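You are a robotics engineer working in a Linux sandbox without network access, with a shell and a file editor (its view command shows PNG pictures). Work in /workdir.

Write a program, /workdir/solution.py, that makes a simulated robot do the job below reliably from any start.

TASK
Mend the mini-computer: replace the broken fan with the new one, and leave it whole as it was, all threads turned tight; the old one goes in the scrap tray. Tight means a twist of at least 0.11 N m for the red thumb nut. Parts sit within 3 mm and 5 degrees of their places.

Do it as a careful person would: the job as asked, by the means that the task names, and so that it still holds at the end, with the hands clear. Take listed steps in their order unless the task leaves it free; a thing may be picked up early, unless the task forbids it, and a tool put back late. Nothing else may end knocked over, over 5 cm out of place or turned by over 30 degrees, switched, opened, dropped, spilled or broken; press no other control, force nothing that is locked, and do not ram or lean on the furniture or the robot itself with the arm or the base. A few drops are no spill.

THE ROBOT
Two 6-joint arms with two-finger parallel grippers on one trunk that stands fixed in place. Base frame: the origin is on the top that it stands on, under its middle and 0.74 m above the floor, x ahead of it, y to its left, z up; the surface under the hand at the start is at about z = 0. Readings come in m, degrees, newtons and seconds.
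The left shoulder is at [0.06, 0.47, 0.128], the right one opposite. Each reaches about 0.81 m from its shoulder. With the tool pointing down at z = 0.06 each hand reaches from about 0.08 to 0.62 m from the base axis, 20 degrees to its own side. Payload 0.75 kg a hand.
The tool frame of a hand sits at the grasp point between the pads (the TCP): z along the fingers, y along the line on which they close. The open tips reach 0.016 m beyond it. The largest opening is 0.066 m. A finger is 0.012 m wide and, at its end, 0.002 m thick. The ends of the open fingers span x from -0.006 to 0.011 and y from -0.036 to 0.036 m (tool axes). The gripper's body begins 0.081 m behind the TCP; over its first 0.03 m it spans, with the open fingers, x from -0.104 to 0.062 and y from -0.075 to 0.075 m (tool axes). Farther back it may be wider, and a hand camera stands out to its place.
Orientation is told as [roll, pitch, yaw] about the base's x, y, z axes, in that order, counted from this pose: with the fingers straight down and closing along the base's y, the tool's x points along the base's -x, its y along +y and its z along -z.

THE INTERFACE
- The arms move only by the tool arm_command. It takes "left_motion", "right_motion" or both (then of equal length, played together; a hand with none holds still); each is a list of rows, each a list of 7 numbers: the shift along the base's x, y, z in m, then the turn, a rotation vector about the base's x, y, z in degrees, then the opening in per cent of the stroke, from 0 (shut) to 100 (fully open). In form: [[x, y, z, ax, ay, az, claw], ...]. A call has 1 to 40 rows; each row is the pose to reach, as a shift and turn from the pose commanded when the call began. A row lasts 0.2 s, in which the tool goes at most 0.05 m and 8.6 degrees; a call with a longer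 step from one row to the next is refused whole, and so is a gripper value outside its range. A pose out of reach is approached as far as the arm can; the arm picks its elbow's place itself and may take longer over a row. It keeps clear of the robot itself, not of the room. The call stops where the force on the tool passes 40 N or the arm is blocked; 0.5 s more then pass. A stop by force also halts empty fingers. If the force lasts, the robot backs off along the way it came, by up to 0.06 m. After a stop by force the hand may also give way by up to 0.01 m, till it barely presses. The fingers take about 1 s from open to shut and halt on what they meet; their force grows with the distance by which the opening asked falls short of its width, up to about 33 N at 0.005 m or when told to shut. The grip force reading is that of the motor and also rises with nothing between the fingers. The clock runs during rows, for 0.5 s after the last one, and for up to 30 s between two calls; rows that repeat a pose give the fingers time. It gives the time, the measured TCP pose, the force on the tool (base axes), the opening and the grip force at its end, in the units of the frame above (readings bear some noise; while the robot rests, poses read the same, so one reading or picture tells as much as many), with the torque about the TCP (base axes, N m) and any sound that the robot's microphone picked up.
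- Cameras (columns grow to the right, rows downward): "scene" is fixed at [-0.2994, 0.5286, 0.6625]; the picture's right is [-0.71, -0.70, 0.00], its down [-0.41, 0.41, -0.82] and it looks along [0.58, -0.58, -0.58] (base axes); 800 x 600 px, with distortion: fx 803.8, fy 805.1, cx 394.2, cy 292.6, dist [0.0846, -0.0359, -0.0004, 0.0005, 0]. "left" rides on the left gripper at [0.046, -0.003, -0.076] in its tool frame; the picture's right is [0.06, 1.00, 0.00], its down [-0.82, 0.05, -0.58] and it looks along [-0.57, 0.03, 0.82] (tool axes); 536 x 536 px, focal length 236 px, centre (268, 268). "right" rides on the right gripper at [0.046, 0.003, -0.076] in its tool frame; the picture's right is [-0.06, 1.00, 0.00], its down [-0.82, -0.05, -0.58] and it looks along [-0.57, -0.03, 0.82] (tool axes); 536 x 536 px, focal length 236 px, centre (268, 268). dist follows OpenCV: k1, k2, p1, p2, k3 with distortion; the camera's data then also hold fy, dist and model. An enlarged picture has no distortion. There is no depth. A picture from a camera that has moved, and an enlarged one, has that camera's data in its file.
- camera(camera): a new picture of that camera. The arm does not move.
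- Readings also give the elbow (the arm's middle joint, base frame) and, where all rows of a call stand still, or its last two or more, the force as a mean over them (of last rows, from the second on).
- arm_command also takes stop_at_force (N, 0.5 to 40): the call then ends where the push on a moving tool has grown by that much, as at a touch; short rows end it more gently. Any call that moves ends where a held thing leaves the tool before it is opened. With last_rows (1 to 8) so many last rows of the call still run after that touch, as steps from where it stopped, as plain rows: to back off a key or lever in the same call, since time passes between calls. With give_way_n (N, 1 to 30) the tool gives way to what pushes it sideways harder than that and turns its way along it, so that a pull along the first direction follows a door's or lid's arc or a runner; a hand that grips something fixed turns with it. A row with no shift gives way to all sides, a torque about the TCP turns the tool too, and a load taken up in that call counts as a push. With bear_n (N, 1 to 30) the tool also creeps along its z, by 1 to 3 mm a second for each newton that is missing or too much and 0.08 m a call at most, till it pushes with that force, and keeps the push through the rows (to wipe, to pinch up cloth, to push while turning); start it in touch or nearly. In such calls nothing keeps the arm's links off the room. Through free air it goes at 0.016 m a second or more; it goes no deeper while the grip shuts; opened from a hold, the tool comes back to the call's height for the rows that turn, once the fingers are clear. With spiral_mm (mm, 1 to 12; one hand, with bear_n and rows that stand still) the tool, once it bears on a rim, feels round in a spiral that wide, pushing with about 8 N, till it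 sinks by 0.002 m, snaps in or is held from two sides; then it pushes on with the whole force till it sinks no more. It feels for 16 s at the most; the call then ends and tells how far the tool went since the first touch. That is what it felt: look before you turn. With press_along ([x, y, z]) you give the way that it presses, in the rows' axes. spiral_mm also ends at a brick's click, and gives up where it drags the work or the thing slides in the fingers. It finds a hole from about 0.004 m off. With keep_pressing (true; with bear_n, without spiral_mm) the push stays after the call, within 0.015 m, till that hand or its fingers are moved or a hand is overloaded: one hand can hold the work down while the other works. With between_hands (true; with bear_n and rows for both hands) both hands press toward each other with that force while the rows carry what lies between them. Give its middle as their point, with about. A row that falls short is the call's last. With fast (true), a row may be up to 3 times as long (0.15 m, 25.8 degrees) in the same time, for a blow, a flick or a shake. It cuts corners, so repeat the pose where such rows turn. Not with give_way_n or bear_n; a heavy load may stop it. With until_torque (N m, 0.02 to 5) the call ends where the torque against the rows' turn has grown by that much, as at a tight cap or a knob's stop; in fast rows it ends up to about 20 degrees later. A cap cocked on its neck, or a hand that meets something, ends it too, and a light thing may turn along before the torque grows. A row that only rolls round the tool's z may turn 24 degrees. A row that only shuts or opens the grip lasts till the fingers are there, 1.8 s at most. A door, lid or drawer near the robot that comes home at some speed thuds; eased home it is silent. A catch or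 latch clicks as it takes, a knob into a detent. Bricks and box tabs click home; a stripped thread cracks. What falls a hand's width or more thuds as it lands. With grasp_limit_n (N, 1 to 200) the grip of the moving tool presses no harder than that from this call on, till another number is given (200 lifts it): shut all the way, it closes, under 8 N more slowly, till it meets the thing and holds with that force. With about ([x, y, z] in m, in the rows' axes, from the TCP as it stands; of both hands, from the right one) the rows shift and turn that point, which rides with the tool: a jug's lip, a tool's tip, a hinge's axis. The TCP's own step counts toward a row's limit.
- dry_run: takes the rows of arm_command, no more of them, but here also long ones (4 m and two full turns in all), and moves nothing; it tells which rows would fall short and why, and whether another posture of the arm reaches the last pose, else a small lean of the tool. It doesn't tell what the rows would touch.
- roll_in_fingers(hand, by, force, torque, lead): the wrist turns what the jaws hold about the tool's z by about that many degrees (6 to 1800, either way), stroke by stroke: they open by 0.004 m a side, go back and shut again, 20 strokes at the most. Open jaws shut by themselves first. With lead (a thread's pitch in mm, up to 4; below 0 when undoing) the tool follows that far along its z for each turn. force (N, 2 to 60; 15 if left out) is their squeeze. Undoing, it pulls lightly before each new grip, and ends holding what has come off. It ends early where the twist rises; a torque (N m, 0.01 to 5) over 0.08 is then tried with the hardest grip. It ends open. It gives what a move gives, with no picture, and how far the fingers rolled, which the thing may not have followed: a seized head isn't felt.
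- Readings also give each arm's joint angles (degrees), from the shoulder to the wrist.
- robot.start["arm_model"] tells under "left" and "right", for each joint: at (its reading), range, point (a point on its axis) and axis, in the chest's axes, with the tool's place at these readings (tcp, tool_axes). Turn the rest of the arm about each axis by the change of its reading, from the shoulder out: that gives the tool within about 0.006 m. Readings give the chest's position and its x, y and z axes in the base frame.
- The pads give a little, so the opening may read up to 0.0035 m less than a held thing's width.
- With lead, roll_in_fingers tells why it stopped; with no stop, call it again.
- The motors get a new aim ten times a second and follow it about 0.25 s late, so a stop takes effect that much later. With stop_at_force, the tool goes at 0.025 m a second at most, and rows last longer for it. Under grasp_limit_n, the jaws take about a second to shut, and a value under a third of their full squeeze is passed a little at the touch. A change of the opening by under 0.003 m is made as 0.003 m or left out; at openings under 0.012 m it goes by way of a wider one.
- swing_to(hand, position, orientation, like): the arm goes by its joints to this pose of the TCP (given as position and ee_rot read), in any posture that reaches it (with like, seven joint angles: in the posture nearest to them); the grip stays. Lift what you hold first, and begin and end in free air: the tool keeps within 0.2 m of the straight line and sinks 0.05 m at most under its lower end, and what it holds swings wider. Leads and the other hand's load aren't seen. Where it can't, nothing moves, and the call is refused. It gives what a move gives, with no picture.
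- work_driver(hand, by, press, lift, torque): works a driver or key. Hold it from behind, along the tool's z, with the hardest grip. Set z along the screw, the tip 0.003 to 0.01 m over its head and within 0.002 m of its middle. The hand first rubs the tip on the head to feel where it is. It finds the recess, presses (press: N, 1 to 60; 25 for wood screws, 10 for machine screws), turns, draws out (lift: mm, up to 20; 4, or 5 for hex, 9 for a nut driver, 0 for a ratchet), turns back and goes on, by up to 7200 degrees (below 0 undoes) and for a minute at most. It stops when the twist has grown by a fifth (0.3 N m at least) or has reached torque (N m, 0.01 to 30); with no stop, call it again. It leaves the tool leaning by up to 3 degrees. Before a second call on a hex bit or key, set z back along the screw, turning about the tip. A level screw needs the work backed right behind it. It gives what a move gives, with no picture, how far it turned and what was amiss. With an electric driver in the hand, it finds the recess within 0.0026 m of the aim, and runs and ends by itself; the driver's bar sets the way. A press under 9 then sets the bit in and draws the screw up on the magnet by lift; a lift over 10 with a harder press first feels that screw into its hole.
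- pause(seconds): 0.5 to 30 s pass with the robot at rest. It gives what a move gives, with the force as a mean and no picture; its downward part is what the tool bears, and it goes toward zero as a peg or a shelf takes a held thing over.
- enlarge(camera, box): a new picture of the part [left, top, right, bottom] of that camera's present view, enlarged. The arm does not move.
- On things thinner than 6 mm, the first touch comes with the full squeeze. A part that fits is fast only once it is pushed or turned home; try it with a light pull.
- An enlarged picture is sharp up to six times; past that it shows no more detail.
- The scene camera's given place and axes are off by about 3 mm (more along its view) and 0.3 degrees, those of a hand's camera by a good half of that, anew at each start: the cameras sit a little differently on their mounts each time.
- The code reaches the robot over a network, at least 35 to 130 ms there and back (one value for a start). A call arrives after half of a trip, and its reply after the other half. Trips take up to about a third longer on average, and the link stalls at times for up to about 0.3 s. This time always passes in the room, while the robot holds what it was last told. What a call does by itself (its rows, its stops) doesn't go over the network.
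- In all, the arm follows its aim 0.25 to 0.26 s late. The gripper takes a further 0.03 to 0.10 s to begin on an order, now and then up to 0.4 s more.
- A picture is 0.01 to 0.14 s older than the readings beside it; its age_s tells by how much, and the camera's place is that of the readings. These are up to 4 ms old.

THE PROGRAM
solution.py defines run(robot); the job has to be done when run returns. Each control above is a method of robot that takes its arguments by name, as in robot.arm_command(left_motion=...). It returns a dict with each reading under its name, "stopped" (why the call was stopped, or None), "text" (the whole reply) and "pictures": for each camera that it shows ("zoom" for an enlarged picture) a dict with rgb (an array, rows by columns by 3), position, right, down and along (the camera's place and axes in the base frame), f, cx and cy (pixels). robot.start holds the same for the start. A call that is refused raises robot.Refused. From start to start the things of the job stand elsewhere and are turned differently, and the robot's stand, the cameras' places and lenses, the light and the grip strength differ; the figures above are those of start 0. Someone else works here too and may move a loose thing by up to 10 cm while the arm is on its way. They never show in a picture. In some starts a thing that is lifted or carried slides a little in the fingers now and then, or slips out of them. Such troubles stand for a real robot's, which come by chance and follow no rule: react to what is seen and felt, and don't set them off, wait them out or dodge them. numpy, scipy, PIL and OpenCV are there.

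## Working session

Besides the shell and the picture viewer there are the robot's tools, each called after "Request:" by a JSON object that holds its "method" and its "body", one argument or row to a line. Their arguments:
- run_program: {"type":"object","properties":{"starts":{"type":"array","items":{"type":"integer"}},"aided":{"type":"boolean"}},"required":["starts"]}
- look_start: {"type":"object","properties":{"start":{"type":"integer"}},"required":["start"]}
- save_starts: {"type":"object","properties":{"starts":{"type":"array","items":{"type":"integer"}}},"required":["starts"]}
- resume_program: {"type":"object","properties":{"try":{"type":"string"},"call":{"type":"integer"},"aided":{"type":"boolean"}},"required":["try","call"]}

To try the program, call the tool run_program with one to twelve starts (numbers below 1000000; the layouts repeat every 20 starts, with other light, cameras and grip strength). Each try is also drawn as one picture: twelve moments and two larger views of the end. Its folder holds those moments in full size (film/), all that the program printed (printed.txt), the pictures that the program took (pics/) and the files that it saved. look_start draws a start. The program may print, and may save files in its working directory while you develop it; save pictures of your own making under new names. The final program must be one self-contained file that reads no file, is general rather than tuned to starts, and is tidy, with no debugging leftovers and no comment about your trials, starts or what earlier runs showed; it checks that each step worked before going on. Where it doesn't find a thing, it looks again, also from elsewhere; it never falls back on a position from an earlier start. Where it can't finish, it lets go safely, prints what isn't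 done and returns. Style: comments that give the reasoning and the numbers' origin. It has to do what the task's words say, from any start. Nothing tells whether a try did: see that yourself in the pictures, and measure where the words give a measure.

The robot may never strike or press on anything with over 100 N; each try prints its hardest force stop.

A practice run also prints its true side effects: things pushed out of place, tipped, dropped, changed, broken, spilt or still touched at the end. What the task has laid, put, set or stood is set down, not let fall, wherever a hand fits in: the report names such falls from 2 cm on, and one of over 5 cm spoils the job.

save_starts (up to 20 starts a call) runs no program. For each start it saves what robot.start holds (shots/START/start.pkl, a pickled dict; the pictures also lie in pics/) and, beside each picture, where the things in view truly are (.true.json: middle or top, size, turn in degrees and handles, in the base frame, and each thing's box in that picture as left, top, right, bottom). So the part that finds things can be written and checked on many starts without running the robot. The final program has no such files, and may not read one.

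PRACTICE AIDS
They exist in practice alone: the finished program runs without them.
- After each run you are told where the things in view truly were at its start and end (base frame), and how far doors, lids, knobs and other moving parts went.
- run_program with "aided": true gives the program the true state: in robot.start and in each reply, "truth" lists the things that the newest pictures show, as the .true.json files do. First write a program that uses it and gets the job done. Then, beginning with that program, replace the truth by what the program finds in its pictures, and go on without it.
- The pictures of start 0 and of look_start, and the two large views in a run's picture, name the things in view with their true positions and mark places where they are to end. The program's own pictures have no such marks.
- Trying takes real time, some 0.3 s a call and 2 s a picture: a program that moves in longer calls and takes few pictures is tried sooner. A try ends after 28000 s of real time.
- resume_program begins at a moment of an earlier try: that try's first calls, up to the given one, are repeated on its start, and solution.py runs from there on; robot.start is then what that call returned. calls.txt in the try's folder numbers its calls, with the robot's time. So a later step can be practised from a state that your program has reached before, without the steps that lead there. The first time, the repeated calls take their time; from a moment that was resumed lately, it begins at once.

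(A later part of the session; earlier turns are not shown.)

```bash
cd /workdir; cat src/40_arm.py src/45_eye.py; cat dev/exp_drop_nut.py; cat dev/fits.py; cat w/off379.py
```

```text
# ---------------------------------------------------------------- moving an arm

class Mishap(Exception):
    """A step didn't work, but may be tried again."""


class Link:
    """The robot with its latest readings and the sounds so far."""

    def __init__(self, robot):
        self.robot, self.reading, self.heard = robot, dict(robot.start), ""

    def call(self, control, **arguments):
        reply = getattr(self.robot, control)(**arguments)
        self.reading.update(reply)
        self.heard += str(reply.get("heard") or "")
        return reply


# How far each joint trails its aim through friction, in degrees; refined while the arm moves.
FRICTION = np.array([0.15, 0.8, 0.4, 0.17, 0.17, 0.15])
# Any move also ends about 0.5 mm and 0.15 degrees off by chance; this is as much for each joint.
SCATTER = np.array([0.1, 0.14, 0.2, 0.16, 0.2, 0.15])


class Mover:
    """Brings an arm's read pose to where it is wanted.

    A joint comes to rest short of its aim by its sag under gravity plus its friction against the
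    way it came. Both are estimated after each free move, and the next aim leads by as much."""

    def __init__(self, link, side):
        self.link, self.side = link, side
        self.chain = Chain(link.reading["arm_model"][side], np.array(link.reading["chest position"]))
        self.lag = np.c_[np.zeros(6), FRICTION]
        self.lag_spread = np.array([np.diag([1.0, (0.3 * f) ** 2]) for f in FRICTION])
        self.command = pose(self.value("position")) @ FINGERS_DOWN
        self.command_known = False
        self.opening = STROKE
        # The tool poses that something kept it from reaching.
        self.barred = []

    def value(self, name):
        return self.link.reading[f"{self.side}_{name}"]

    @property
    def read(self):
        T = pose(self.value("position"))
        T[:3, :3] = Rotation.from_euler("xyz", self.value("ee_rot"), degrees=True).as_matrix()
        return T @ FINGERS_DOWN

    @property
    def joints(self):
        """The angles as they follow from the read pose, which is told more finely than they are."""
        told, exact = np.array(self.value("joint angles"), float)[self.chain.used], self.chain.inverse(self.read)
        return told if exact is None or abs(exact - told).max() > 3 else exact

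    def send(self, poses, **options):
        """Command these poses, one to a row, in as few calls as may be. Gives the last reply."""
        while True:
            # A rotation vector from the call's first pose is only unique below half a turn.
            rows = []
            for T in poses[:40]:
                step = gap(self.command, T)
                if norm(step[3:]) > 165:
                    break
                rows.append([*step.tolist(), float(100 * self.opening / STROKE)])
            reply = self.link.call("arm_command", **{f"{self.side}_motion": rows}, **options)
            fell_short = "out of reach" in reply["text"]
            if reply["stopped"] or fell_short:
                self.command = self.chain.forward(self.joints + self.lag[:, 0])
                self.command_known = False
                self.lag_spread[:, 0, 0] += 0.3
                if not reply["stopped"]:
                    self.barred.append(poses[-1])
                    self.get_in_step()
                    raise Mishap(f"the {self.side} arm fell short of a pose")
                return reply
            self.command, poses = poses[len(rows) - 1], poses[len(rows):]
            if not poses:
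                return reply

    def drive(self, q, step=0.03, free=True, sink=0.0, **options):
        """Move the joints evenly to q, with the tool going about step (m) in a row. Unless it is
        free, it may touch something. sink lowers the aim."""
        start = self.joints
        way = np.sign(q - start) * (abs(q - start) > 0.3 * SCATTER)
        lead = self.lag[:, 0] + way * self.lag[:, 1]
        length = norm(gap(self.chain.forward(start), self.chain.forward(q))[:3])
        poses = [self.command]
        for share in np.linspace(0, 1, 2 + int(max(length / step, abs(q - start).max() / 7)))[1:]:
            last = poses[-1]
            leg = gap(last, raised(self.chain.forward(start + share * (q - start) + lead), -sink))
            rows = 1 + int(max(norm(leg[:3]) / 0.048, norm(leg[3:]) / 8.4))
            poses += [moved(last, leg * (k + 1) / rows) for k in range(rows)]
        reply = self.send(poses[1:], **options)
        if free and not reply["stopped"]:
            self.learn(start, way, q + lead)
        return reply

    def learn(self, start, way, aim):
        """One Kalman step on each joint's sag and friction."""
        now = self.joints
        travel = abs(now - start)
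        for j in range(6):
            came = way[j] or np.sign(now[j] - start[j]) * (travel[j] > 0.15)
            # The load on the joints changes with the whole posture.
            drift = min(1.0, 0.03 + 0.025 * travel[1:5].max() + 0.002 * travel[5]) * FRICTION[j]
            self.lag_spread[j] += np.diag([drift + 0.01, 0.2 * drift]) ** 2
            if came:
                h, P = np.array([1.0, came]), self.lag_spread[j]
                gain = P @ h / (h @ P @ h + SCATTER[j] ** 2)
                self.lag[j] += gain * (aim[j] - now[j] - h @ self.lag[j])
                self.lag_spread[j] = P - np.outer(gain, h @ P)
        self.lag = np.c_[np.clip(self.lag[:, 0], -5, 5), np.clip(self.lag[:, 1], 0.6 * FRICTION, 1.6 * FRICTION)]

    def get_in_step(self):
        """After a stop the commanded pose is only roughly known; a swing on the spot sets it."""
        if not self.command_known:
            T = self.chain.forward(self.joints + self.lag[:, 0])
            angles = Rotation.from_matrix((T @ FINGERS_DOWN)[:3, :3]).as_euler("xyz", degrees=True)
            try:
                reply = self.link.call("swing_to", hand=self.side, position=T[:3, 3].tolist(),
                                       orientation=angles.tolist(), like=list(self.value("joint angles")))
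            except self.link.robot.Refused:
                return
            self.command, self.command_known = T, not reply["stopped"]
            self.lag_spread[:, 0, 0] += 0.3

    def bend_elbow(self):
        """A straight elbow may fold the wrong way, where it soon meets its stop. Asking for more
        than the wrist's range of 126 degrees leaves it only the right way."""
        self.get_in_step()
        q = self.joints
        q[[1, 2, 4]] = q[1] + (q[2] - 11) / 2, 11, 136
        with suppress(Mishap):
            self.drive(q, free=False)
        self.drive(q + [0, -14, 24, 0, -10, 0], free=False)

    def relax(self, sink=0.0):
        """Aim each joint at where it is, so that none is on the point of slipping."""
        return self.drive(self.joints, free=False, sink=sink)

    def roll(self, angle, pace=23.0, **options):
        """Turn the last joint alone, anticlockwise as seen from above."""
        rows = 1 + int(abs(angle) / pace)
        return self.send([self.command @ spun(-angle * (k + 1) / rows) for k in range(rows)], **options)

    def set_fingers(self, opening, **options):
        self.opening = min(opening, STROKE)
        self.send([self.command], **options)
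        return self.value("grip_width")


# The part of a hand camera's picture that holds the finger tips and what lies between them.
CLOSE_UP = [118, 30, 418, 330]
# The wrist is 0.2 m behind the TCP, and the arm is straight when it is 0.605 m from the shoulder.
WRIST, STRETCH = 0.2, 0.598
# So this is how far out an arm can work on the case with its fingers straight down.
REACH = 0.57
# The roll joint ends at 175 degrees.
ROLL = 165


class ArmError:
    """What was measured at one place: the tool's true height and tilt (about and across the arm's
    line) less the read ones, with the doubt in both."""

    def __init__(self, place, value, height_doubt, tilt_doubt):
        self.place, self.value = place, value
        self.height_doubt, self.tilt_doubt = height_doubt, tilt_doubt

    def way_to(self, T):
        """How far the TCP and the wrist have to go from this place to T."""
        change = T - self.place
        return norm([apart(self.place, T), 0.5 * change[2, 3], WRIST * norm(change[:3, 2])])


class Arm(Mover):
    """An arm that corrects its read pose by what its own camera sees.

    The tool truly lies some millimetres and degrees from where it is read, by an error that
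    changes little within one work place. Its sideways part cancels, because each thing is seen by
    the hand that takes it. Its height and tilt are measured on things that rest level."""

    def __init__(self, link, side):
        super().__init__(link, side)
        self.shoulder = pose(self.chain.point[0] * [1, 1, 0])
        self.home = flat(0.30, 0.9 * self.shoulder[1, 3], 0.25, 0) @ FINGERS_DOWN
        # grip is the load's pose in the tool frame.
        self.load, self.grip, self.grip_seen = None, np.eye(4), False
        self.error = ArmError(self.read, np.zeros(3), 4 * MM, 2.5)
        self.errors = [self.error]
        # The camera sits a little differently on its mount each time; the fingers show how.
        picture = link.reading["pictures"][side]
        told_mount = inv(self.read) @ View.told_pose(picture)
        fingers = refine(View(picture, told_mount), finger_edges(self.value("grip_width")),
                         np.eye(4), 6 * MM, [2 * MM] * 3 + [0.2] * 3)
        self.mount = inv(fingers.pose) @ told_mount

    def error_axes(self, T):
        """Turns an error's value into a step for moved."""
        out = (T[:3, 3] - self.shoulder[:3, 3]) * [1, 1, 0] / apart(T, self.shoulder)
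        return np.array([[*UP, 0, 0, 0], [0, 0, 0, *out], [0, 0, 0, *np.cross(UP, out)]]).T

    def corrected(self, T, sign=1):
        return moved(T, sign * self.error_axes(T) @ self.error.value)

    @property
    def tool(self):
        return self.corrected(self.read)

    def recall_error(self, T):
        self.error = min(self.errors, key=lambda error: error.way_to(T))

    def reaches(self, T, margin=0.0):
        return 0.2 < apart(T, self.shoulder) < REACH - margin

    def within(self, T, reach):
        """T, drawn in toward the shoulder if it lies beyond this reach."""
        inward = (self.shoulder - T)[:3, 3] * [1, 1, 0]
        return pose(inward * max(1 - reach / norm(inward), 0)) @ T

    def stretch(self, T):
        return norm(drawn_back(self.corrected(T, -1), WRIST)[:3, 3] - self.chain.point[1])

    def solve(self, T):
        """The joint angles for tool pose T, or None."""
        if self.stretch(T) > STRETCH:
            return None
        return self.chain.inverse(self.corrected(T, -1))

    def solve_leaning(self, T):
        """As solve, with the fingers leaning by as much as the arm's reach or its wrist calls for."""
        for lean in sorted((*range(6), *range(6, 46, 3), *range(-45, 0, 5)), key=abs):
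            q = self.solve(moved(T, -lean * self.error_axes(T)[:, 2]))
            if q is not None:
                # Near its end the roll joint falls short, rather than go round the other way.
                side = self.joints[5] if abs(self.joints[5]) > ROLL - 30 else q[5]
                return q if abs(q[5]) < ROLL + 6 else np.r_[q[:5], np.sign(side) * (ROLL + 6)]
        raise Mishap(f"a pose is out of the {self.side} arm's reach")

    def path(self, T, height=-np.inf):
        """Tool poses about 30 mm and 20 degrees apart on the way to T, with both ends at least at height."""
        here = self.tool
        start = self.joints if here[2, 3] >= height else self.solve_leaning(raised(here, height - here[2, 3]))
        end = self.solve_leaning(raised(T, max(height - T[2, 3], 0)))
        return [self.corrected(self.chain.forward(q))
                for q in np.linspace(start, end, 2 + int(apart(here, T) / 0.03 + abs(end - start).max() / 20))]

    def go(self, T, **options):
        return self.drive(self.solve_leaning(T), **options)

    def send(self, poses, **options):
        start = self.tool
        reply = super().send(poses, **options)
        if self.load and self.value("grip_width") < 0.6 * self.load.width:
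            # The arm stops a quarter of a second late, so the part lies back along its way.
            part, self.load = self.load, None
            back = (start - self.tool)[:3, 3]
            back *= min(1, 0.045 / (norm(back) + MM))
            part.lay(levelled(pose(back) @ self.tool @ self.grip, 0))
            raise Missing(part, "slipped out of the fingers")
        if reply["stopped"] and "until_torque" not in options:
            self.barred.append(poses[-1])
            raise Mishap(f"the {self.side} arm was stopped ({reply['stopped']})")
        return reply

    def settle(self, T, tolerance, lever=0.03, height=MM):
        """Go to T, anew till nothing within lever of the TCP is off sideways by over tolerance.
        Each try comes from behind, so that the joints' friction acts the same way each time.
        It ends early if the tool presses on something."""
        idle = self.value("ft_force")[2]
        for _ in range(6):
            if self.value("ft_force")[2] > max(idle, 0) + 12:
                break
            miss = gap(np.eye(4), inv(T) @ self.tool)
            sideways = np.hypot(norm(miss[:2]), np.radians(miss[5]) * lever)
            if sideways < tolerance and abs(miss[2]) < height and norm(miss[3:]) < 1.2:
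                break
            if miss[2] > -4 * MM:
                self.go(drawn_back(T, 6 * MM), step=0.01)
            self.go(T, step=0.01)

    def lower(self, T, above, below, up=UP):
        """Lower the tool in steps from above over T until it touches something, to below under T
        at the most. Gives how far over T it stands.

        The arm gives 1 mm for 2 to 6 N, so a touch shows as a shortfall or as a growing force. In
        free air the force reading wanders by up to 4 N."""
        idle = None
        for height in np.arange(above, -below - 2.9 * MM, -3 * MM):
            self.go(pose(height * up) @ T, free=False)
            over, push = (self.tool - T)[:3, 3] @ up, self.value("ft_force") @ up
            idle = push if idle is None else idle
            if over - height > 3.5 * MM or push - idle > (4 if over - height > 1.5 * MM else 10):
                break
        return over

    def view(self, box=None):
        """A picture from where the hand is, with the fingers marked as hiding the room."""
        reply = (self.link.call("enlarge", camera=self.side, box=box) if box
                 else self.link.call("camera", camera=self.side))
        picture, = reply["pictures"].values()
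        # The picture's own place is off by an error of its own, so the tool's pose is used instead.
        tool = self.tool
        view = View(picture, tool @ self.mount)
        # The pads sink into a load, which then hides them.
        for body in finger_bodies(max(self.load.width + MM if self.load else 0, self.value("grip_width"))):
            view.hide(apply(tool, body))
        if self.load:
            self.inspect_load(view, tool)
        return view

    def hide_in(self, view):
        """Mark the arm, whose links are 50 mm thick, as hiding the room from the scene camera."""
        joints, cube = self.chain.frames(self.joints)[2], np.mgrid[-1:2:2, -1:2:2, -1:2:2].reshape(3, -1).T
        for a, b in zip(joints[1:], joints[2:]):
            view.hide(np.vstack([a + 0.025 * cube, b + 0.025 * cube]))
        view.hide(apply(self.tool, HAND_POINTS * [0.7, 0.7, 1]))

    def inspect_load(self, view, tool):
        """Measure how the load sits in the fingers, and mark it as hiding the room."""
        shape, fits = self.load.shape, []
        for slack in (1, 4, 10):
            doubt = [min(slack, 5) * MM] * 3 + [0.7 * slack] * 3
            fits.append(locate(view, shape, tool @ self.grip, np.array(doubt)))
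            # The duct's round edges alone match by up to 0.7, however far it has turned.
            if fits[-1].match > max(shape.sure, 0.73):
                break
        # A wider search has to do clearly better, since it has more to go wrong on.
        fit = fits[np.argmax([fit.match * 0.87 ** i for i, fit in enumerate(fits)])]
        self.grip_seen = fit.match > 0.65 * shape.sure
        if self.grip_seen:
            self.grip = inv(tool) @ fit.pose
        view.hide(apply(tool @ self.grip, shape.body))

    def doubt(self, T, shift, turn):
        """The doubt in a thing at T as this hand sees it. The error changes by about 1 mm and
        0.3 degrees for each 50 mm that the hand has gone since it was measured."""
        way = self.error.way_to(self.read)
        tilt = np.hypot(self.error.tilt_doubt, 6 * way)
        height = norm([self.error.height_doubt, 0.02 * way, np.radians(tilt) * apart(T, self.read)])
        return np.array([shift, shift, height, tilt, tilt, turn])

    def level_by(self, view, fit, height, tilt=True):
        """Correct the arm's error and the view so that the fitted thing lies at its height and,
        with tilt, level. Gives the thing's pose."""
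        tool, spread = view.pose @ inv(self.mount), np.sqrt(np.diag(fit.spread))
        step = np.r_[0, 0, 0, np.degrees(np.cross(fit.pose[:3, 2], UP)) * tilt]
        step[2] = height - (moved(tool, step) @ inv(tool) @ fit.pose)[2, 3]
        view.pose = moved(tool, step) @ self.mount
        tilt_doubt = max(*spread[3:5], 0.3) if tilt else self.doubt(tool, 0, 0)[3]
        height_doubt = max(spread[2], 0.5 * MM, np.radians(tilt_doubt) * apart(tool, fit.pose))
        value = self.error.value + step @ self.error_axes(tool)
        self.error = ArmError(tool, value, height_doubt, tilt_doubt)
        self.errors = [e for e in self.errors if e.way_to(tool) > 0.04] + [self.error]
        return levelled(moved(tool, step) @ inv(tool) @ fit.pose, height)
# ---- injected drops (development only)
import zlib
def tr(reply,name): return [(np.round(np.array(t['centre'])*1e3).astype(int).tolist(),t['yaw'],t['tilt']) for t in reply.get('truth') or [] if 'centre' in t and name in t['name']]
_drive2=Mover.drive;_lift=Handling.lift;DROP=dict(left=None,count=0,seen={})
def lift2(self,arm,part):
    rng=DROP['rng'];key=(id(part),bool(part.on));DROP['left']=None
    if key not in DROP['seen'] and not part.askew:
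        DROP['seen'][key]=1
        if rng.random()<CHANCE[part.name.split()[-1]] and DROP['count']<MAXDROPS: DROP['left']=int(rng.choice([1,2,2,3,3,4]))
    return _lift(self,arm,part)
Handling.lift=lift2
def drive3(self,q,*a,**k):
    if self.load and DROP['left'] is not None:
        if DROP['left']==0:
            DROP['left']=None;DROP['count']+=1;share=DROP['rng'].uniform(.1,1);q0=self.joints
            _drive2(self,q0+share*(q-q0),*a,**k);part=self.load;T=self.tool@self.grip
            # the fingers open while the arm goes on a little
            self.opening=min(part.width+.008,STROKE);Mover.send(self,[self.command]*2);self.opening=0
            self.link.call('pause',seconds=.5)
            msg='DROP %s at %s n%d'%(part.name,np.round(T[:3,3]*1e3),_state['n']);print(msg);LOG.append(dict(kind='note',where='drop',text=msg))
            self.go(raised(self.tool,.02));self.send([self.command]*5)
        else: DROP['left']-=1
    return _drive2(self,q,*a,**k)
Mover.drive=drive3
_note=Sight.note
def note2(self,part,T):
    _note(self,part,T);msg='NOTED %s c%s tilt %.0f on %s askew %s | true %s n%d'%(part.name,np.round(apply(T,[0,0,part.shape.top/2])*1e3),tilt_of(T),part.on and part.on.name,part.askew,tr(self.link.reading,part.name.split()[-1] if 'fan' not in part.name else part.name),_state['n']);print(msg);LOG.append(dict(kind='note',where='note',text=msg))
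Sight.note=note2
CHANCE=dict(nut=.9,lid=0,duct=0,fan=.15);MAXDROPS=4
def _run(robot):
    DROP['rng']=np.random.default_rng(zlib.crc32(robot.start['pictures']['scene']['rgb'].tobytes()))
    repair,mishaps,shaken=Repair(robot),0,False
    for _ in range(80):
        steps=repair.open_steps()
        if not steps or mishaps>14+DROP['count'] or time.time()-_T0>3900: break
        name,step=('clearing up',repair.recover) if shaken else steps[0]
        try: step();shaken=False
        except (Mishap,robot.Refused) as mishap:
            print(f"While {name}: {mishap}. n{_state['n']}");mishaps,shaken=mishaps+1,True
    for arm in repair.arms: repair.withdraw(arm)
    left=[name for name,_ in repair.open_steps()]
    print("Not done: "+", ".join(left)+"." if left else "The fan is replaced.")
"""fits.py run cols size fit-indices...: draws fits"""
import sys;sys.path.insert(0,'/workdir/dev')
from log import *
def picfile(run,L,i):
    fs=sorted([f for f in glob.glob(f'/workdir/runs/{run}'+'/pics/*.png') if not f.split('/')[-1].startswith('000_')],key=lambda f:int(f.split('/')[-1].split('_')[0]))
    return fs[sum('pic' in x and x['kind']=='call' for x in L[:i])]
def getview(run,L,e):
    c=L[e['pic']];f=picfile(run,L,e['pic'])
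    v=View(dict(c['pic'],rgb=cv2.imread(f)[:,:,::-1].copy()),e['cam']);v.hidden=cv2.imdecode(e['hidden'],0);return v,c['n']
if __name__=='__main__':
    run=sys.argv[1];L=load(run);ims=[];sz=int(sys.argv[3]);crop='-c' in sys.argv
    for i in [x for x in sys.argv[4:] if x[0]!='-']:
        e=L[int(i)];v,n=getview(run,L,e);E=G[e['shape']].edges
        k=2 if crop else 1
        im=draw(G,v,[(E,e['pose'])],k)
        if crop:
            uv=v.crossing(E,e['pose'])[1]*k;c=(uv.max(0)+uv.min(0))/2;h=int(max((uv.max(0)-uv.min(0)).max()*.65,80));im=cv2.getRectSubPix(im,(2*h,2*h),tuple(map(float,c)))
        im=cv2.resize(im,(sz,int(sz*im.shape[0]/im.shape[1])),interpolation=cv2.INTER_AREA);cv2.putText(im,f"#{i} n{n} m{e['match']:.2f}",(4,14),0,.45,(0,255,255));ims.append(im)
    sheet(G,ims,int(sys.argv[2]))
import sys,time;sys.path.insert(0,'dev')
from util import *
load_src(globals(),'70')
L=pickle.load(open('runs/038_start379/log.pkl','rb'))
init=[e for e in L if e['kind']=='init'][0]
st0=pickle.load(open('runs/014_start5/home.pkl','rb'))[0]
st=dict(init['start']);st['pictures']=st0['pictures']
class Fake:
    start=st;Refused=ValueError
j=Repair(Fake())
m=[e for e in L if e['kind']=='map'][-1]
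sh=CELLS.shape[:2];n=sh[0]*sh[1]
j.bare=np.unpackbits(m['bare'])[:n].reshape(sh)>0
j.strange=depth_in(np.unpackbits(m['strange'])[:n].reshape(sh)>0)
for i,t in enumerate(j.things):
    T=m['poses'][t.name+str(i)]
    print(t.name,T[:3,3]*1e3,tilt_of(T))
    if t.on is None or t in j.nuts: t.lay(T,askew=tilt_of(T)>10)
j.arms.sort(key=lambda a:a.side)
nut=[n for n in j.nuts if n.askew][0];a=j.arms[0]
print(a.shoulder[:3,3],apart(a.shoulder,nut.pose),apart(j.arms[1].shoulder,nut.pose),'strange',at_cells(j.strange,nut.pose[:3,3]))
R=[]
for c,g in nut.grasps(False):
    T=nut.pose@g
    fingers, hand = apply(T, finger_points(nut.opening)), apply(T, HAND_POINTS)
    R.append((c+j.awkwardness(a,T,nut,1000),c,tilt_of(T@FINGERS_DOWN),a.stretch(T),max((j.clutter(at)-at[:,2]).max() for at in (fingers,hand)),fingers[:,2].min(),hand[:,2].min(),a.solve(T) is not None))
R.sort(key=lambda r:(r[0],r[3]+r[2]/1000))
np.set_printoptions(precision=3,suppress=True,linewidth=200)
print(np.array(R[:30],float))
print(j.spot(nut,a,a))
im=np.zeros(sh+(3,),np.uint8);im[j.bare]=(90,90,90);im[j.strange>0]=(0,0,200);im[j.ground(CELLS,0)>0]=(0,200,0)
cv2.imwrite('w/o.png',cv2.resize(im[::-1,::-1],None,fx=4,fy=4,interpolation=0))
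print('----')
T0=nut.pose.copy();rng=np.random.default_rng(1)
def plan(part):
    goals_of={}
    for arm in j.arms:
        sp=j.spot(part,arm,arm)
        if sp is not None: goals_of[arm]=j.lying_at(part,sp)
    c,arm=j.choose(part,goals_of,False)
    if c>=15: return None
    g=j.best_grasp(arm,part,goals_of[arm],False)[1]
    return c,j.easiest(arm,part,g,goals_of[arm])[1],tilt_of(part.pose@g@FINGERS_DOWN)
j.bare|=(nut.relief(CELLS,0.025)>0)
for k in range(70):
    while True:
        p=j.case.pose[:3,3]+np.r_[rng.uniform(-.16,.16,2),0]
        if j.ground(p,0.011,nut)==0 and at_cells(j.strange,p)<0: break
    T=flat(*p,rng.uniform(0,360))@nut.grounded(T0);nut.lay(T,askew=True)
    q=apply(inv(j.case.pose),p);s='%d reach %.3f rel %4.0f %4.0f '%(k,apart(a.shoulder,T),q[0]*1e3,q[1]*1e3)
    for i in range(3):
        r=plan(nut)
        if r is None: s+=' IMPOSSIBLE';break
        s+=' | %.1f hand %.0f -> %.0f'%(r[0],r[2],tilt_of(r[1]))
        if tilt_of(r[1])<30: break
        nut.lay(r[1],askew=True)
    print(s,flush=True)
```

```bash
cd /workdir; cat src/20_vision.py
```

```text
# ---------------------------------------------------------------- fitting shapes to pictures

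# How red, green and blue change on crossing an edge outward. Changes are taken as shares of the
# local value, which makes them independent of the light and of the camera's colour cast.
LIGHTER = np.array([1, 1, 1]) / 3
REDDER = np.array([1.0, -0.5, -0.5])
BLUER = np.array([-1.0, 0.0, 1.0])
WARMER = np.array([1.0, 0.0, 0.0])
ANY = np.zeros(3)


class Edges:
    """Points along the edges of a shape, in its own frame.

    out points across the edge, tone says how the colour changes that way, and drop is the height
    of the wall under the edge: where that wall faces the camera, its foot is the outline."""

    def __init__(self, point, out, tone, drop=0.0, along=None):
        self.point, self.out = np.array(point, float), np.array(out, float)
        self.tone = np.broadcast_to(tone, self.point.shape)
        self.drop = np.broadcast_to(drop, len(self.point))
        self.along = np.cross(UP, self.out) if along is None else np.array(along, float)

    def __add__(self, other):
        return Edges(*(np.concatenate([getattr(self, k), getattr(other, k)])
                       for k in ("point", "out", "tone", "drop", "along")))

    def __getitem__(self, which):
        return Edges(self.point[which], self.out[which], self.tone[which], self.drop[which], self.along[which])

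    def seen_from(self, eye):
        """The points that show from there, with their directions out and along, and their tones."""
        facing = ((eye - self.point) * self.out).sum(1) > 0
        return self.point - (facing * self.drop)[:, None] * UP, self.out, self.along, self.tone


class Aspects:
    """Edges that change with the angle between a thing's axis and the line of sight.

    table holds them for equal shares of 0 to 180 degrees. Those of a round thing are given as
    seen from its x side, and are turned toward the eye."""

    def __init__(self, table, is_round=False):
        self.table, self.is_round = table, is_round

    def __add__(self, other):
        return Aspects([a + b for a, b in zip(self.table, other.table)], self.is_round)

    def __getitem__(self, which):
        return Aspects([edges[which] for edges in self.table], self.is_round)

    def seen_from(self, eye):
        x, y, z = eye - 7 * MM * UP
        edges = self.table[int(np.arctan2(np.hypot(x, y), z) / np.pi * (len(self.table) - 1e-9))]
        if not self.is_round:
            return edges.seen_from(eye)
        turn = spun(np.degrees(np.arctan2(y, x)))[:3, :3].T
        return edges.point @ turn, edges.out @ turn, edges.along @ turn, edges.tone


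def rectangle(half, z, tone, drop=0.0, corner=1.5, n=30):
    """The four sides of a rectangle (mm), without its corners."""
    point, out = [], []
    for o in np.array([[1, 0, 0], [0, 1, 0], [-1, 0, 0], [0, -1, 0]]):
        reach, length = np.broadcast_to(half, 2)[::1 if o[0] else -1]
        s = np.linspace(-1, 1, n)[:, None] * (length - corner)
        point += list(o * reach + s * np.cross(UP, o) + z * UP)
        out += [o] * n
    return Edges(np.array(point) * MM, out, tone, drop * MM)


def circle(radius, z, tone, drop=0.0, at=(0, 0), n=48):
    a = (np.arange(n) + 0.5) * 2 * np.pi / n
    out = np.c_[np.cos(a), np.sin(a), 0 * a]
    return Edges((out * radius + [*at, z]) * MM, out, tone, drop * MM)


# Points on a fan's blades.
BLADES = (circle(13, 8, ANY, n=24) + circle(18, 8, ANY, n=24)).point


class View:
    """A picture with its camera's pose; hidden marks the pixels that the robot itself covers."""

    def __init__(self, picture, camera_pose=None):
        self.data = picture
        self.pose = self.told_pose(picture) if camera_pose is None else camera_pose
        self.smooth = cv2.GaussianBlur(picture["rgb"].astype(np.float32) + 12, (0, 0), 0.7)
        self.size = np.array(self.smooth.shape[1::-1])
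        self.hidden = np.zeros(self.smooth.shape[:2], np.uint8)
        self.focal = np.array([picture["f"], picture.get("fy", picture["f"])])
        self.centre = np.array([picture["cx"], picture["cy"]]) - 0.5
        self.blurred = {}

    @staticmethod
    def told_pose(picture):
        return from_axes([picture[k] for k in ("right", "down", "along")], picture["position"])

    def project(self, points):
        p = (points - self.pose[:3, 3]) @ self.pose[:3, :3]
        x = p[..., :2] / np.maximum(p[..., 2:], 0.004)
        if self.data.get("dist") is not None:
            k1, k2 = self.data["dist"][:2]
            r2 = np.minimum((x ** 2).sum(-1, keepdims=True), 1.0)
            x = x * (1 + k1 * r2 + k2 * r2 ** 2)
        return x * self.focal + self.centre

    def bench_points(self):
        """Where each pixel's line of sight meets the bench top."""
        x = (np.indices(self.size).T - self.centre) / self.focal
        way = np.dstack([x, np.ones(x.shape[:2])]) @ self.pose[:3, :3].T
        return self.pose[:3, 3] - way * self.pose[2, 3] / np.minimum(way[..., 2:], -0.1)

    def pixel_size(self, point):
        return norm(point - self.pose[:3, 3]) / self.focal[0]

    def hide(self, points, margin=2):
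        """Mark the convex body with these corners as covering what lies behind it."""
        hull = cv2.convexHull(np.round(self.project(points)).astype(np.int32))
        cv2.fillConvexPoly(self.hidden, hull, 1)
        cv2.polylines(self.hidden, [hull], True, 1, 2 * margin + 1)

    def simplified(self, shape, T):
        """This view without the stripes of a shape at about T. The dark gaps of a grille are closed.
        For a knurled red thing the first channel tells only what is red, and the others the light."""
        if not (shape.stripes or shape.red):
            return self
        view = copy.copy(self)
        view.blurred = {}
        if shape.red:
            red, green = self.smooth[..., :1], self.smooth[..., 1:2]
            view.smooth = np.dstack([1 + np.clip(4 * (red - green) / (red + green) - 0.3, 0, 1), red, red])
        else:
            middle, beside = self.project(apply(T, [(0, 0, shape.top), (shape.stripes, 0, shape.top)]))
            size = 2 * int(min(norm(beside - middle), 40) / 2) + 3
            view.smooth = cv2.morphologyEx(self.smooth, cv2.MORPH_CLOSE,
                                           cv2.getStructuringElement(cv2.MORPH_ELLIPSE, (size, size)))
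        return view

    def index(self, uv):
        """The flat index of the nearest pixels, and whether these show the room."""
        ij = np.round(uv).astype(int)
        inside = ((ij >= 2) & (ij < self.size - 2)).all(-1)
        k = np.where(inside, ij[..., 1] * self.size[0] + ij[..., 0], 0)
        return k, inside & (self.hidden.ravel()[k] == 0)

    def slopes(self, blur):
        """The colour steps to the right and downward, spread over about blur pixels. Gentle
        slopes, such as the rim of a shadow, are left out."""
        sigma = 1.4 ** round(np.log(np.clip(blur, 0.7, 25)) / np.log(1.4))
        if sigma not in self.blurred:
            du, dv = (cv2.Sobel(np.log(self.smooth), -1, *d) / 8 for d in ((1, 0), (0, 1)))
            steep = (du ** 2 + dv ** 2).mean(-1, keepdims=True)
            keep = steep / (steep + 0.015 ** 2) * (self.hidden[..., None] == 0)
            self.blurred[sigma] = [cv2.GaussianBlur(d * keep, (0, 0), sigma).reshape(-1, 3)
                                   * 2.5 * np.hypot(sigma, 1) for d in (du, dv)]
        return self.blurred[sigma]

    def crossing(self, edges, T):
        """The edge points of a shape at T, their pixels, their directions across and along, and their tones."""
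        points, out, along, tone = edges.seen_from(apply(inv(T), self.pose[:3, 3]))
        uv, out, along = self.project(apply(T, [points, points + 1e-4 * out, points + 1e-4 * along]))
        along = (along - uv) / (norm(along - uv, axis=1, keepdims=True) + 1e-12)
        across = along[:, ::-1] * [1, -1]
        return points, uv, across * np.sign(((out - uv) * across).sum(1))[:, None], along, tone

    def steepness(self, T):
        """The cosine of the angle between the z axis of T and the way from it to the camera."""
        sight = self.pose[:3, 3] - T[:3, 3]
        return T[:3, 2] @ sight / norm(sight)


def strength(change, tone):
    """How strongly these colour changes go the expected way."""
    return np.where(tone.any(-1), (change * tone).sum(-1), norm(change, axis=-1) / np.sqrt(3))


def search(view, edges, poses, shifts, blur):
    """Scores (0 to 1) of a shape at each of the poses, shifted by each of the shifts.

    blur (m) is how far off an edge may be and still count. What is hidden scores a little, so
    that a part half behind a finger is still found, but one wholly hidden is not."""
    middle = pose(shifts.mean(0))
    du, dv = view.slopes(blur / view.pixel_size((middle @ poses[0])[:3, 3]))
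    scores = []
    for T in poses:
        points, _, across, along, tone = view.crossing(edges, middle @ T)
        k, seen = view.index(view.project(apply(T, points) + shifts[:, None]))
        right, down = du[k], dv[k]
        # A change along the edge counts against it, or any busy patch would score well.
        s, against = (strength(right * way[:, :1] + down * way[:, 1:], tone) for way in (across, along))
        s -= abs(against)
        scores.append(np.where(seen, np.maximum(s / (abs(s) + 0.15), -0.3), 0.12).mean(1))
    return np.array(scores)


class Fit:
    """A shape's pose, the share of its visible edge points that lie on edges in the picture,
    the share that is visible, and the pose's covariance (shift and turn in base axes)."""

    def __init__(self, T, match, shown, spread):
        self.pose, self.match, self.shown, self.spread = T, match, shown, spread

    def worth(self):
        """The match counts twice, or a fit would gain by bringing more edges into view that don't match."""
        return self.match ** 2 * min(self.shown, 0.6)


def refine(view, edges, T, reach, doubt, start=None):
    """Pull a shape at about T onto the edges in the picture.

    reach (m) is how far to look for them at first; doubt holds the six standard deviations of T
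    (m, degrees), which keep what the picture can't tell where it was."""
    prior, start = np.diag(1 / np.square(doubt)), T if start is None else start
    unit = np.array([1e-5] * 3 + [1e-2] * 3)
    span = float(np.clip(reach / view.pixel_size(T[:3, 3]), 3, 40))
    # The mean of three lines across an edge, 0.7 mm apart, evens out a nut's knurls.
    beside = max(1.5, 0.7 * MM / view.pixel_size(T[:3, 3]))
    for span in [span * 0.55 ** i for i in range(8) if span * 0.55 ** i > 2.6] + [2.5, 2.0]:
        points, uv, across, along, tone = view.crossing(edges, T)
        steps = np.arange(-np.ceil(span) - 1.5, np.ceil(span) + 1.6, 0.5)
        line = uv[:, None] + steps[:, None] * across[:, None]
        profile = np.mean([cv2.remap(view.smooth, (line + k * along[:, None]).astype(np.float32), None,
                                     cv2.INTER_LINEAR, borderMode=cv2.BORDER_REPLICATE)
                           for k in (-beside, 0, beside)], axis=0)
        change = (profile[:, 4:] - profile[:, :-4]) / profile.mean(1, keepdims=True)
        s = strength(change, tone[:, None])
        steps = steps[2:-2]
        peak = (s[:, 1:-1] >= s[:, :-2]) & (s[:, 1:-1] >= s[:, 2:]) & (s[:, 1:-1] > 0.04)
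        rank = peak * np.sqrt(abs(s[:, 1:-1])) * np.exp(-0.5 * (steps[1:-1] / span) ** 2)
        row, i = np.arange(len(uv)), rank.argmax(1) + 1
        a, b, c = s[row, i - 1], s[row, i], s[row, i + 1]
        offset = steps[i] + 0.25 * (a - c) / np.minimum(a - 2 * b + c, -1e-6) * peak.any(1)
        found = uv + offset[:, None] * across
        seen = view.index(uv)[1]
        good = seen & view.index(found)[1] & peak.any(1)

        def miss(T):
            return ((view.project(apply(T, points)) - found) * across).sum(1)

        for k in range(5):
            r = miss(T)
            J = np.array([miss(moved(T, d)) - r for d in np.diag(unit)]).T / unit
            scale = max(0.6, span * 0.6 ** (k + 1))
            w = good / (1 + (r / scale) ** 2) ** 2 / scale ** 2
            information = J.T @ (J * w[:, None]) + prior
            T = moved(T, -np.linalg.solve(information, J.T @ (w * r) + prior @ gap(start, T)))
    on_edge = good & (abs(miss(T)) < max(0.8, 0.25 * MM / view.pixel_size(T[:3, 3])))
    return Fit(T, on_edge.sum() / max(seen.sum(), 1), seen.mean(), inv(information))


def fit_shape(view, shape, T, reach, doubt, start=None):
    """refine with all of a shape's edges. The two fans differ mainly in the colour of their blades."""
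    fit = refine(view.simplified(shape, T) if shape.red else view, shape.edges, T, reach, doubt, start)
    if shape.period and abs(view.steepness(fit.pose)) < 0.3:
        # Seen on edge, a flat thing would match any straight line.
        fit.match /= 2
    if shape.blue is not None:
        k, seen = view.index(view.project(apply(fit.pose, BLADES)))
        red, _, blue = view.smooth.reshape(-1, 3)[k[seen]].T
        if seen.any() and (np.median((blue - red) / (blue + red)) > 0.16) != shape.blue:
            fit.match /= 2
    return fit


def sweep(view, edges, poses, radius, step, each):
    """The best places for a shape's edges in any of the poses, shifted by up to radius.

    Perspective changes its look from place to place, so a wide search goes tile by tile; each
    tile gives so many places. They come as (score, pose), the best first."""
    cells = int(radius / step + 0.5)
    grid = np.mgrid[-cells:cells + 1, -cells:cells + 1, 0:1].reshape(3, -1).T
    grid = grid[norm(grid, axis=1) <= cells + 0.5]
    grid = grid[view.index(view.project(poses[0][:3, 3] + grid * step))[1] | (cells < 20)]
    tiles, axes, found = np.round(grid / 21), np.array(poses)[:, :3, :3], []
    for tile in np.unique(tiles, axis=0):
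        shifts = grid[(tiles == tile).all(1)] * step
        scores = search(view, edges[::2], poses, shifts, 0.7 * step)
        for _ in range(each):
            i, j = np.unravel_index(scores.argmax(), scores.shape)
            found.append((scores[i, j], pose(shifts[j]) @ poses[i]))
            alike = (axes * axes[i]).sum((1, 2)) > 1 + 2 * np.cos(np.radians(30))
            scores[np.ix_(alike, norm(shifts - shifts[j], axis=1) < 2.5 * step)] = -1
    return sorted(found, key=lambda f: -f[0])


def locate(view, shape, guess, doubt):
    """The best fit of a shape within three times doubt (as in refine) of the guess."""
    radius, swing = 3 * max(doubt[:2]), min(3 * doubt[5], shape.period / 2)
    step = np.clip(radius / 40, shape.grain, 1.7 * shape.grain)
    yaws = np.linspace(-swing, swing, 2 * int(swing / np.degrees(step / shape.radius) + 0.5) + 1)
    coarse = view.simplified(shape, guess)
    found = sweep(coarse, shape.outline, [guess @ spun(a) for a in yaws], radius, step, 2)
    fits = [fit_shape(view, shape, guess, 0.6 * MM, doubt)] if radius < 0.03 else []
    for score, T in found[:6]:
        for reach in (1.5 * step + doubt[2], 0.7 * step) * int(score > 0.7 * found[0][0]):
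            rough = refine(coarse, shape.outline, T, reach, doubt)
            fits.append(fit_shape(view, shape, rough.pose, 0.6 * MM, doubt, T))
    best = max(fits or [Fit(guess, 0.0, 0.0, np.eye(6))], key=Fit.worth)
    # A fit may have caught only some of its edges. Its neighbours are tried: nearer or farther,
    # aside, tilted, turned, and slipped along its own sides.
    sight = best.pose[:3, 3] - view.pose[:3, 3]
    hops = np.diag(np.minimum(1.5 * np.array(doubt), [1.5 * MM, 1.5 * MM, 3 * MM, 3, 3, 4]))
    hops[2, :2] = sight[:2] / sight[2] * hops[2, 2]
    hops = np.vstack([hops, *(np.r_[best.pose[:3, :3] @ slip * MM, 0, 0, 0] for slip in shape.slips)])
    for _ in range(3):
        if best.match > 0.9 or best.match < 0.15:
            break
        start = moved(best.pose, np.r_[0, 0, gap(best.pose, guess)[2:5], 0])
        hop = max((fit_shape(view, shape, moved(best.pose, h), 1.5 * MM, doubt, start)
                   for h in (*hops, *-hops)), key=Fit.worth)
        if hop.worth() < 1.06 * best.worth():
            break
        best = hop
    return best


def fallen_poses(view, shape, point):
    """The poses, apart from its yaw, in which a shape may be seen at point, or a little nearer or
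    farther. Without rests, a flat thing may lean anyhow, but is only told while a face shows well."""
    sight = view.pose[:3, 3] - point
    if shape.rests:
        turns = [rest @ pose((0, 0, -shape.top / 2)) for rest in shape.rests]
    else:
        facing = pose(turn=np.cross(UP, sight) * np.degrees(np.arccos(sight[2] / norm(sight))) / norm(sight[:2]))
        faces = [pose((0, 0, -shape.top))] + [UPSIDE_DOWN] * isinstance(shape.core, Aspects)
        # A circle looks the same at opposite slants, so half of the ways round are enough.
        turns = [facing @ spun(way) @ pose(turn=(slant, 0, 0)) @ face for face in faces
                 for slant, n in ((0, 1), (35, 4), (52, 6), (64, 8)) for way in np.arange(n) * 180 / n]
    return [pose(point + nearer * sight) @ turn for nearer in (0, -0.13, 0.13) for turn in turns]


def locate_askew(view, shape, point, radius):
    """The best fit of a shape that lies anyhow within radius of point. Its round core is sought
    first, which tells its place and slant; only then is its yaw tried."""
    coarse, step = view.simplified(shape, pose(point)), 2 * MM
    doubt = [0.01] * 3 + [10 if shape.period else 2] * 2 + [10]
    yaws = [0] if shape.rests else range(0, shape.period, 10)
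    cores = [refine(coarse, shape.core, T, reach, doubt) for reach in (step, 2 * step) for _, T
             in sweep(coarse, shape.core, fallen_poses(view, shape, point), radius, step, 8)[:20]]
    starts, fits = [], [Fit(pose(point), 0.0, 0.0, np.eye(6))]
    for core in sorted(cores, key=Fit.worth, reverse=True):
        T = core.pose
        if len(starts) < 8 and all(apart(T, S) > 5 * MM or T[:3, 2] @ S[:3, 2] < 0.97 for S in starts):
            starts.append(T)
            if not shape.rests:
                middle = apply(T, view.crossing(shape.core, T)[0].mean(0))
                sight = view.pose[:3, 3] - middle
                starts.append(pose(middle, 180 * sight / norm(sight)) @ pose(-middle) @ T)
    for T in starts:
        for yaw in yaws:
            rough = refine(coarse, shape.outline, T @ spun(yaw), max(shape.radius / 14, MM), doubt)
            fits.append(fit_shape(view, shape, rough.pose, 0.6 * MM, doubt))
    fits = sorted(fits, key=Fit.worth)[-3:]
    return max(fits + [locate(view, shape, fit.pose, np.array(doubt) * 0.3) for fit in fits], key=Fit.worth)


def support(views, shape, T):
    """How well a shape at about T fits each of the views, the best first, where 1 stands for a sure
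    fit; and its pose by those in which it fits well."""
    doubt = np.array([6 * MM] * 3 + [5 if shape.period else 1.5] * 2 + [5])
    fits = [locate(view, shape, T, doubt) for view in views]
    scores = np.array([fit.match / shape.sure * (fit.shown > 0.55 and fit.pose[:3, 2] @ T[:3, 2] > 0.93)
                       for fit in fits])
    T = fits[scores.argmax()].pose.copy()
    T[:3, 3] = np.mean([fit.pose[:3, 3] for fit, score in zip(fits, scores) if score >= 0.85 * scores.max()], 0)
    return np.sort(scores)[::-1], T
```

```bash
cd /workdir; grep -h "While clearing up" runs/03[3-9]_*/printed.txt | sed -E 's/ n[0-9]+$//; s/[0-9]+(\.[0-9]+)?/N/g' | sort | uniq -c | sort -rn; echo; grep -l "While clearing up" runs/03[3-9]_*/printed.txt; echo; grep -E "While|DROP|NOTED" runs/039_start462/printed.txt | cut -c1-220 | tail -30
```

```text
     14 While clearing up: the left arm was stopped (stopped in row N (left hand): the force on the tool passed its limit at N N (the readings are from after the stop); the commanded pose is now the measured one).
     10 While clearing up: the thumb nut is nowhere to be seen.

runs/039_start454/printed.txt
runs/039_start455/printed.txt
runs/039_start461/printed.txt
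runs/039_start462/printed.txt

DROP thumb nut at [358. 193.  70.] n162
While taking off the first nut: the thumb nut slipped out of the fingers. n163
NOTED thumb nut c[361. 196.  56.] tilt 0 on case askew False | true [([206, 260, 52], -69.0, 0), ([356, 192, 57], -62.0, 0)] n183
While taking off the first nut: the left arm was stopped (stopped in row 7 (left hand): the held thing left the tool; the commanded pose is now the measured one). n200
While taking off the first nut: the left arm was stopped (stopped in row 7 (left hand): the held thing left the tool; the commanded pose is now the measured one). n224
DROP thumb nut at [220. 254.  72.] n434
While taking off the second nut: the thumb nut slipped out of the fingers. n435
NOTED thumb nut c[222. 250.  53.] tilt 1 on None askew True | true [([219, 254, 57], -62.0, 0), ([336, 73, 7], 113.0, 0)] n452
DROP thumb nut at [368. 181.  85.] n798
While tightening the first nut: the thumb nut slipped out of the fingers. n799
While clearing up: the thumb nut is nowhere to be seen. n848
While clearing up: the thumb nut is nowhere to be seen. n893
While clearing up: the thumb nut is nowhere to be seen. n941
While clearing up: the thumb nut is nowhere to be seen. n986
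While clearing up: the thumb nut is nowhere to be seen. n1030
While clearing up: the thumb nut is nowhere to be seen. n1080
While clearing up: the thumb nut is nowhere to be seen. n1125
While clearing up: the thumb nut is nowhere to be seen. n1174
```

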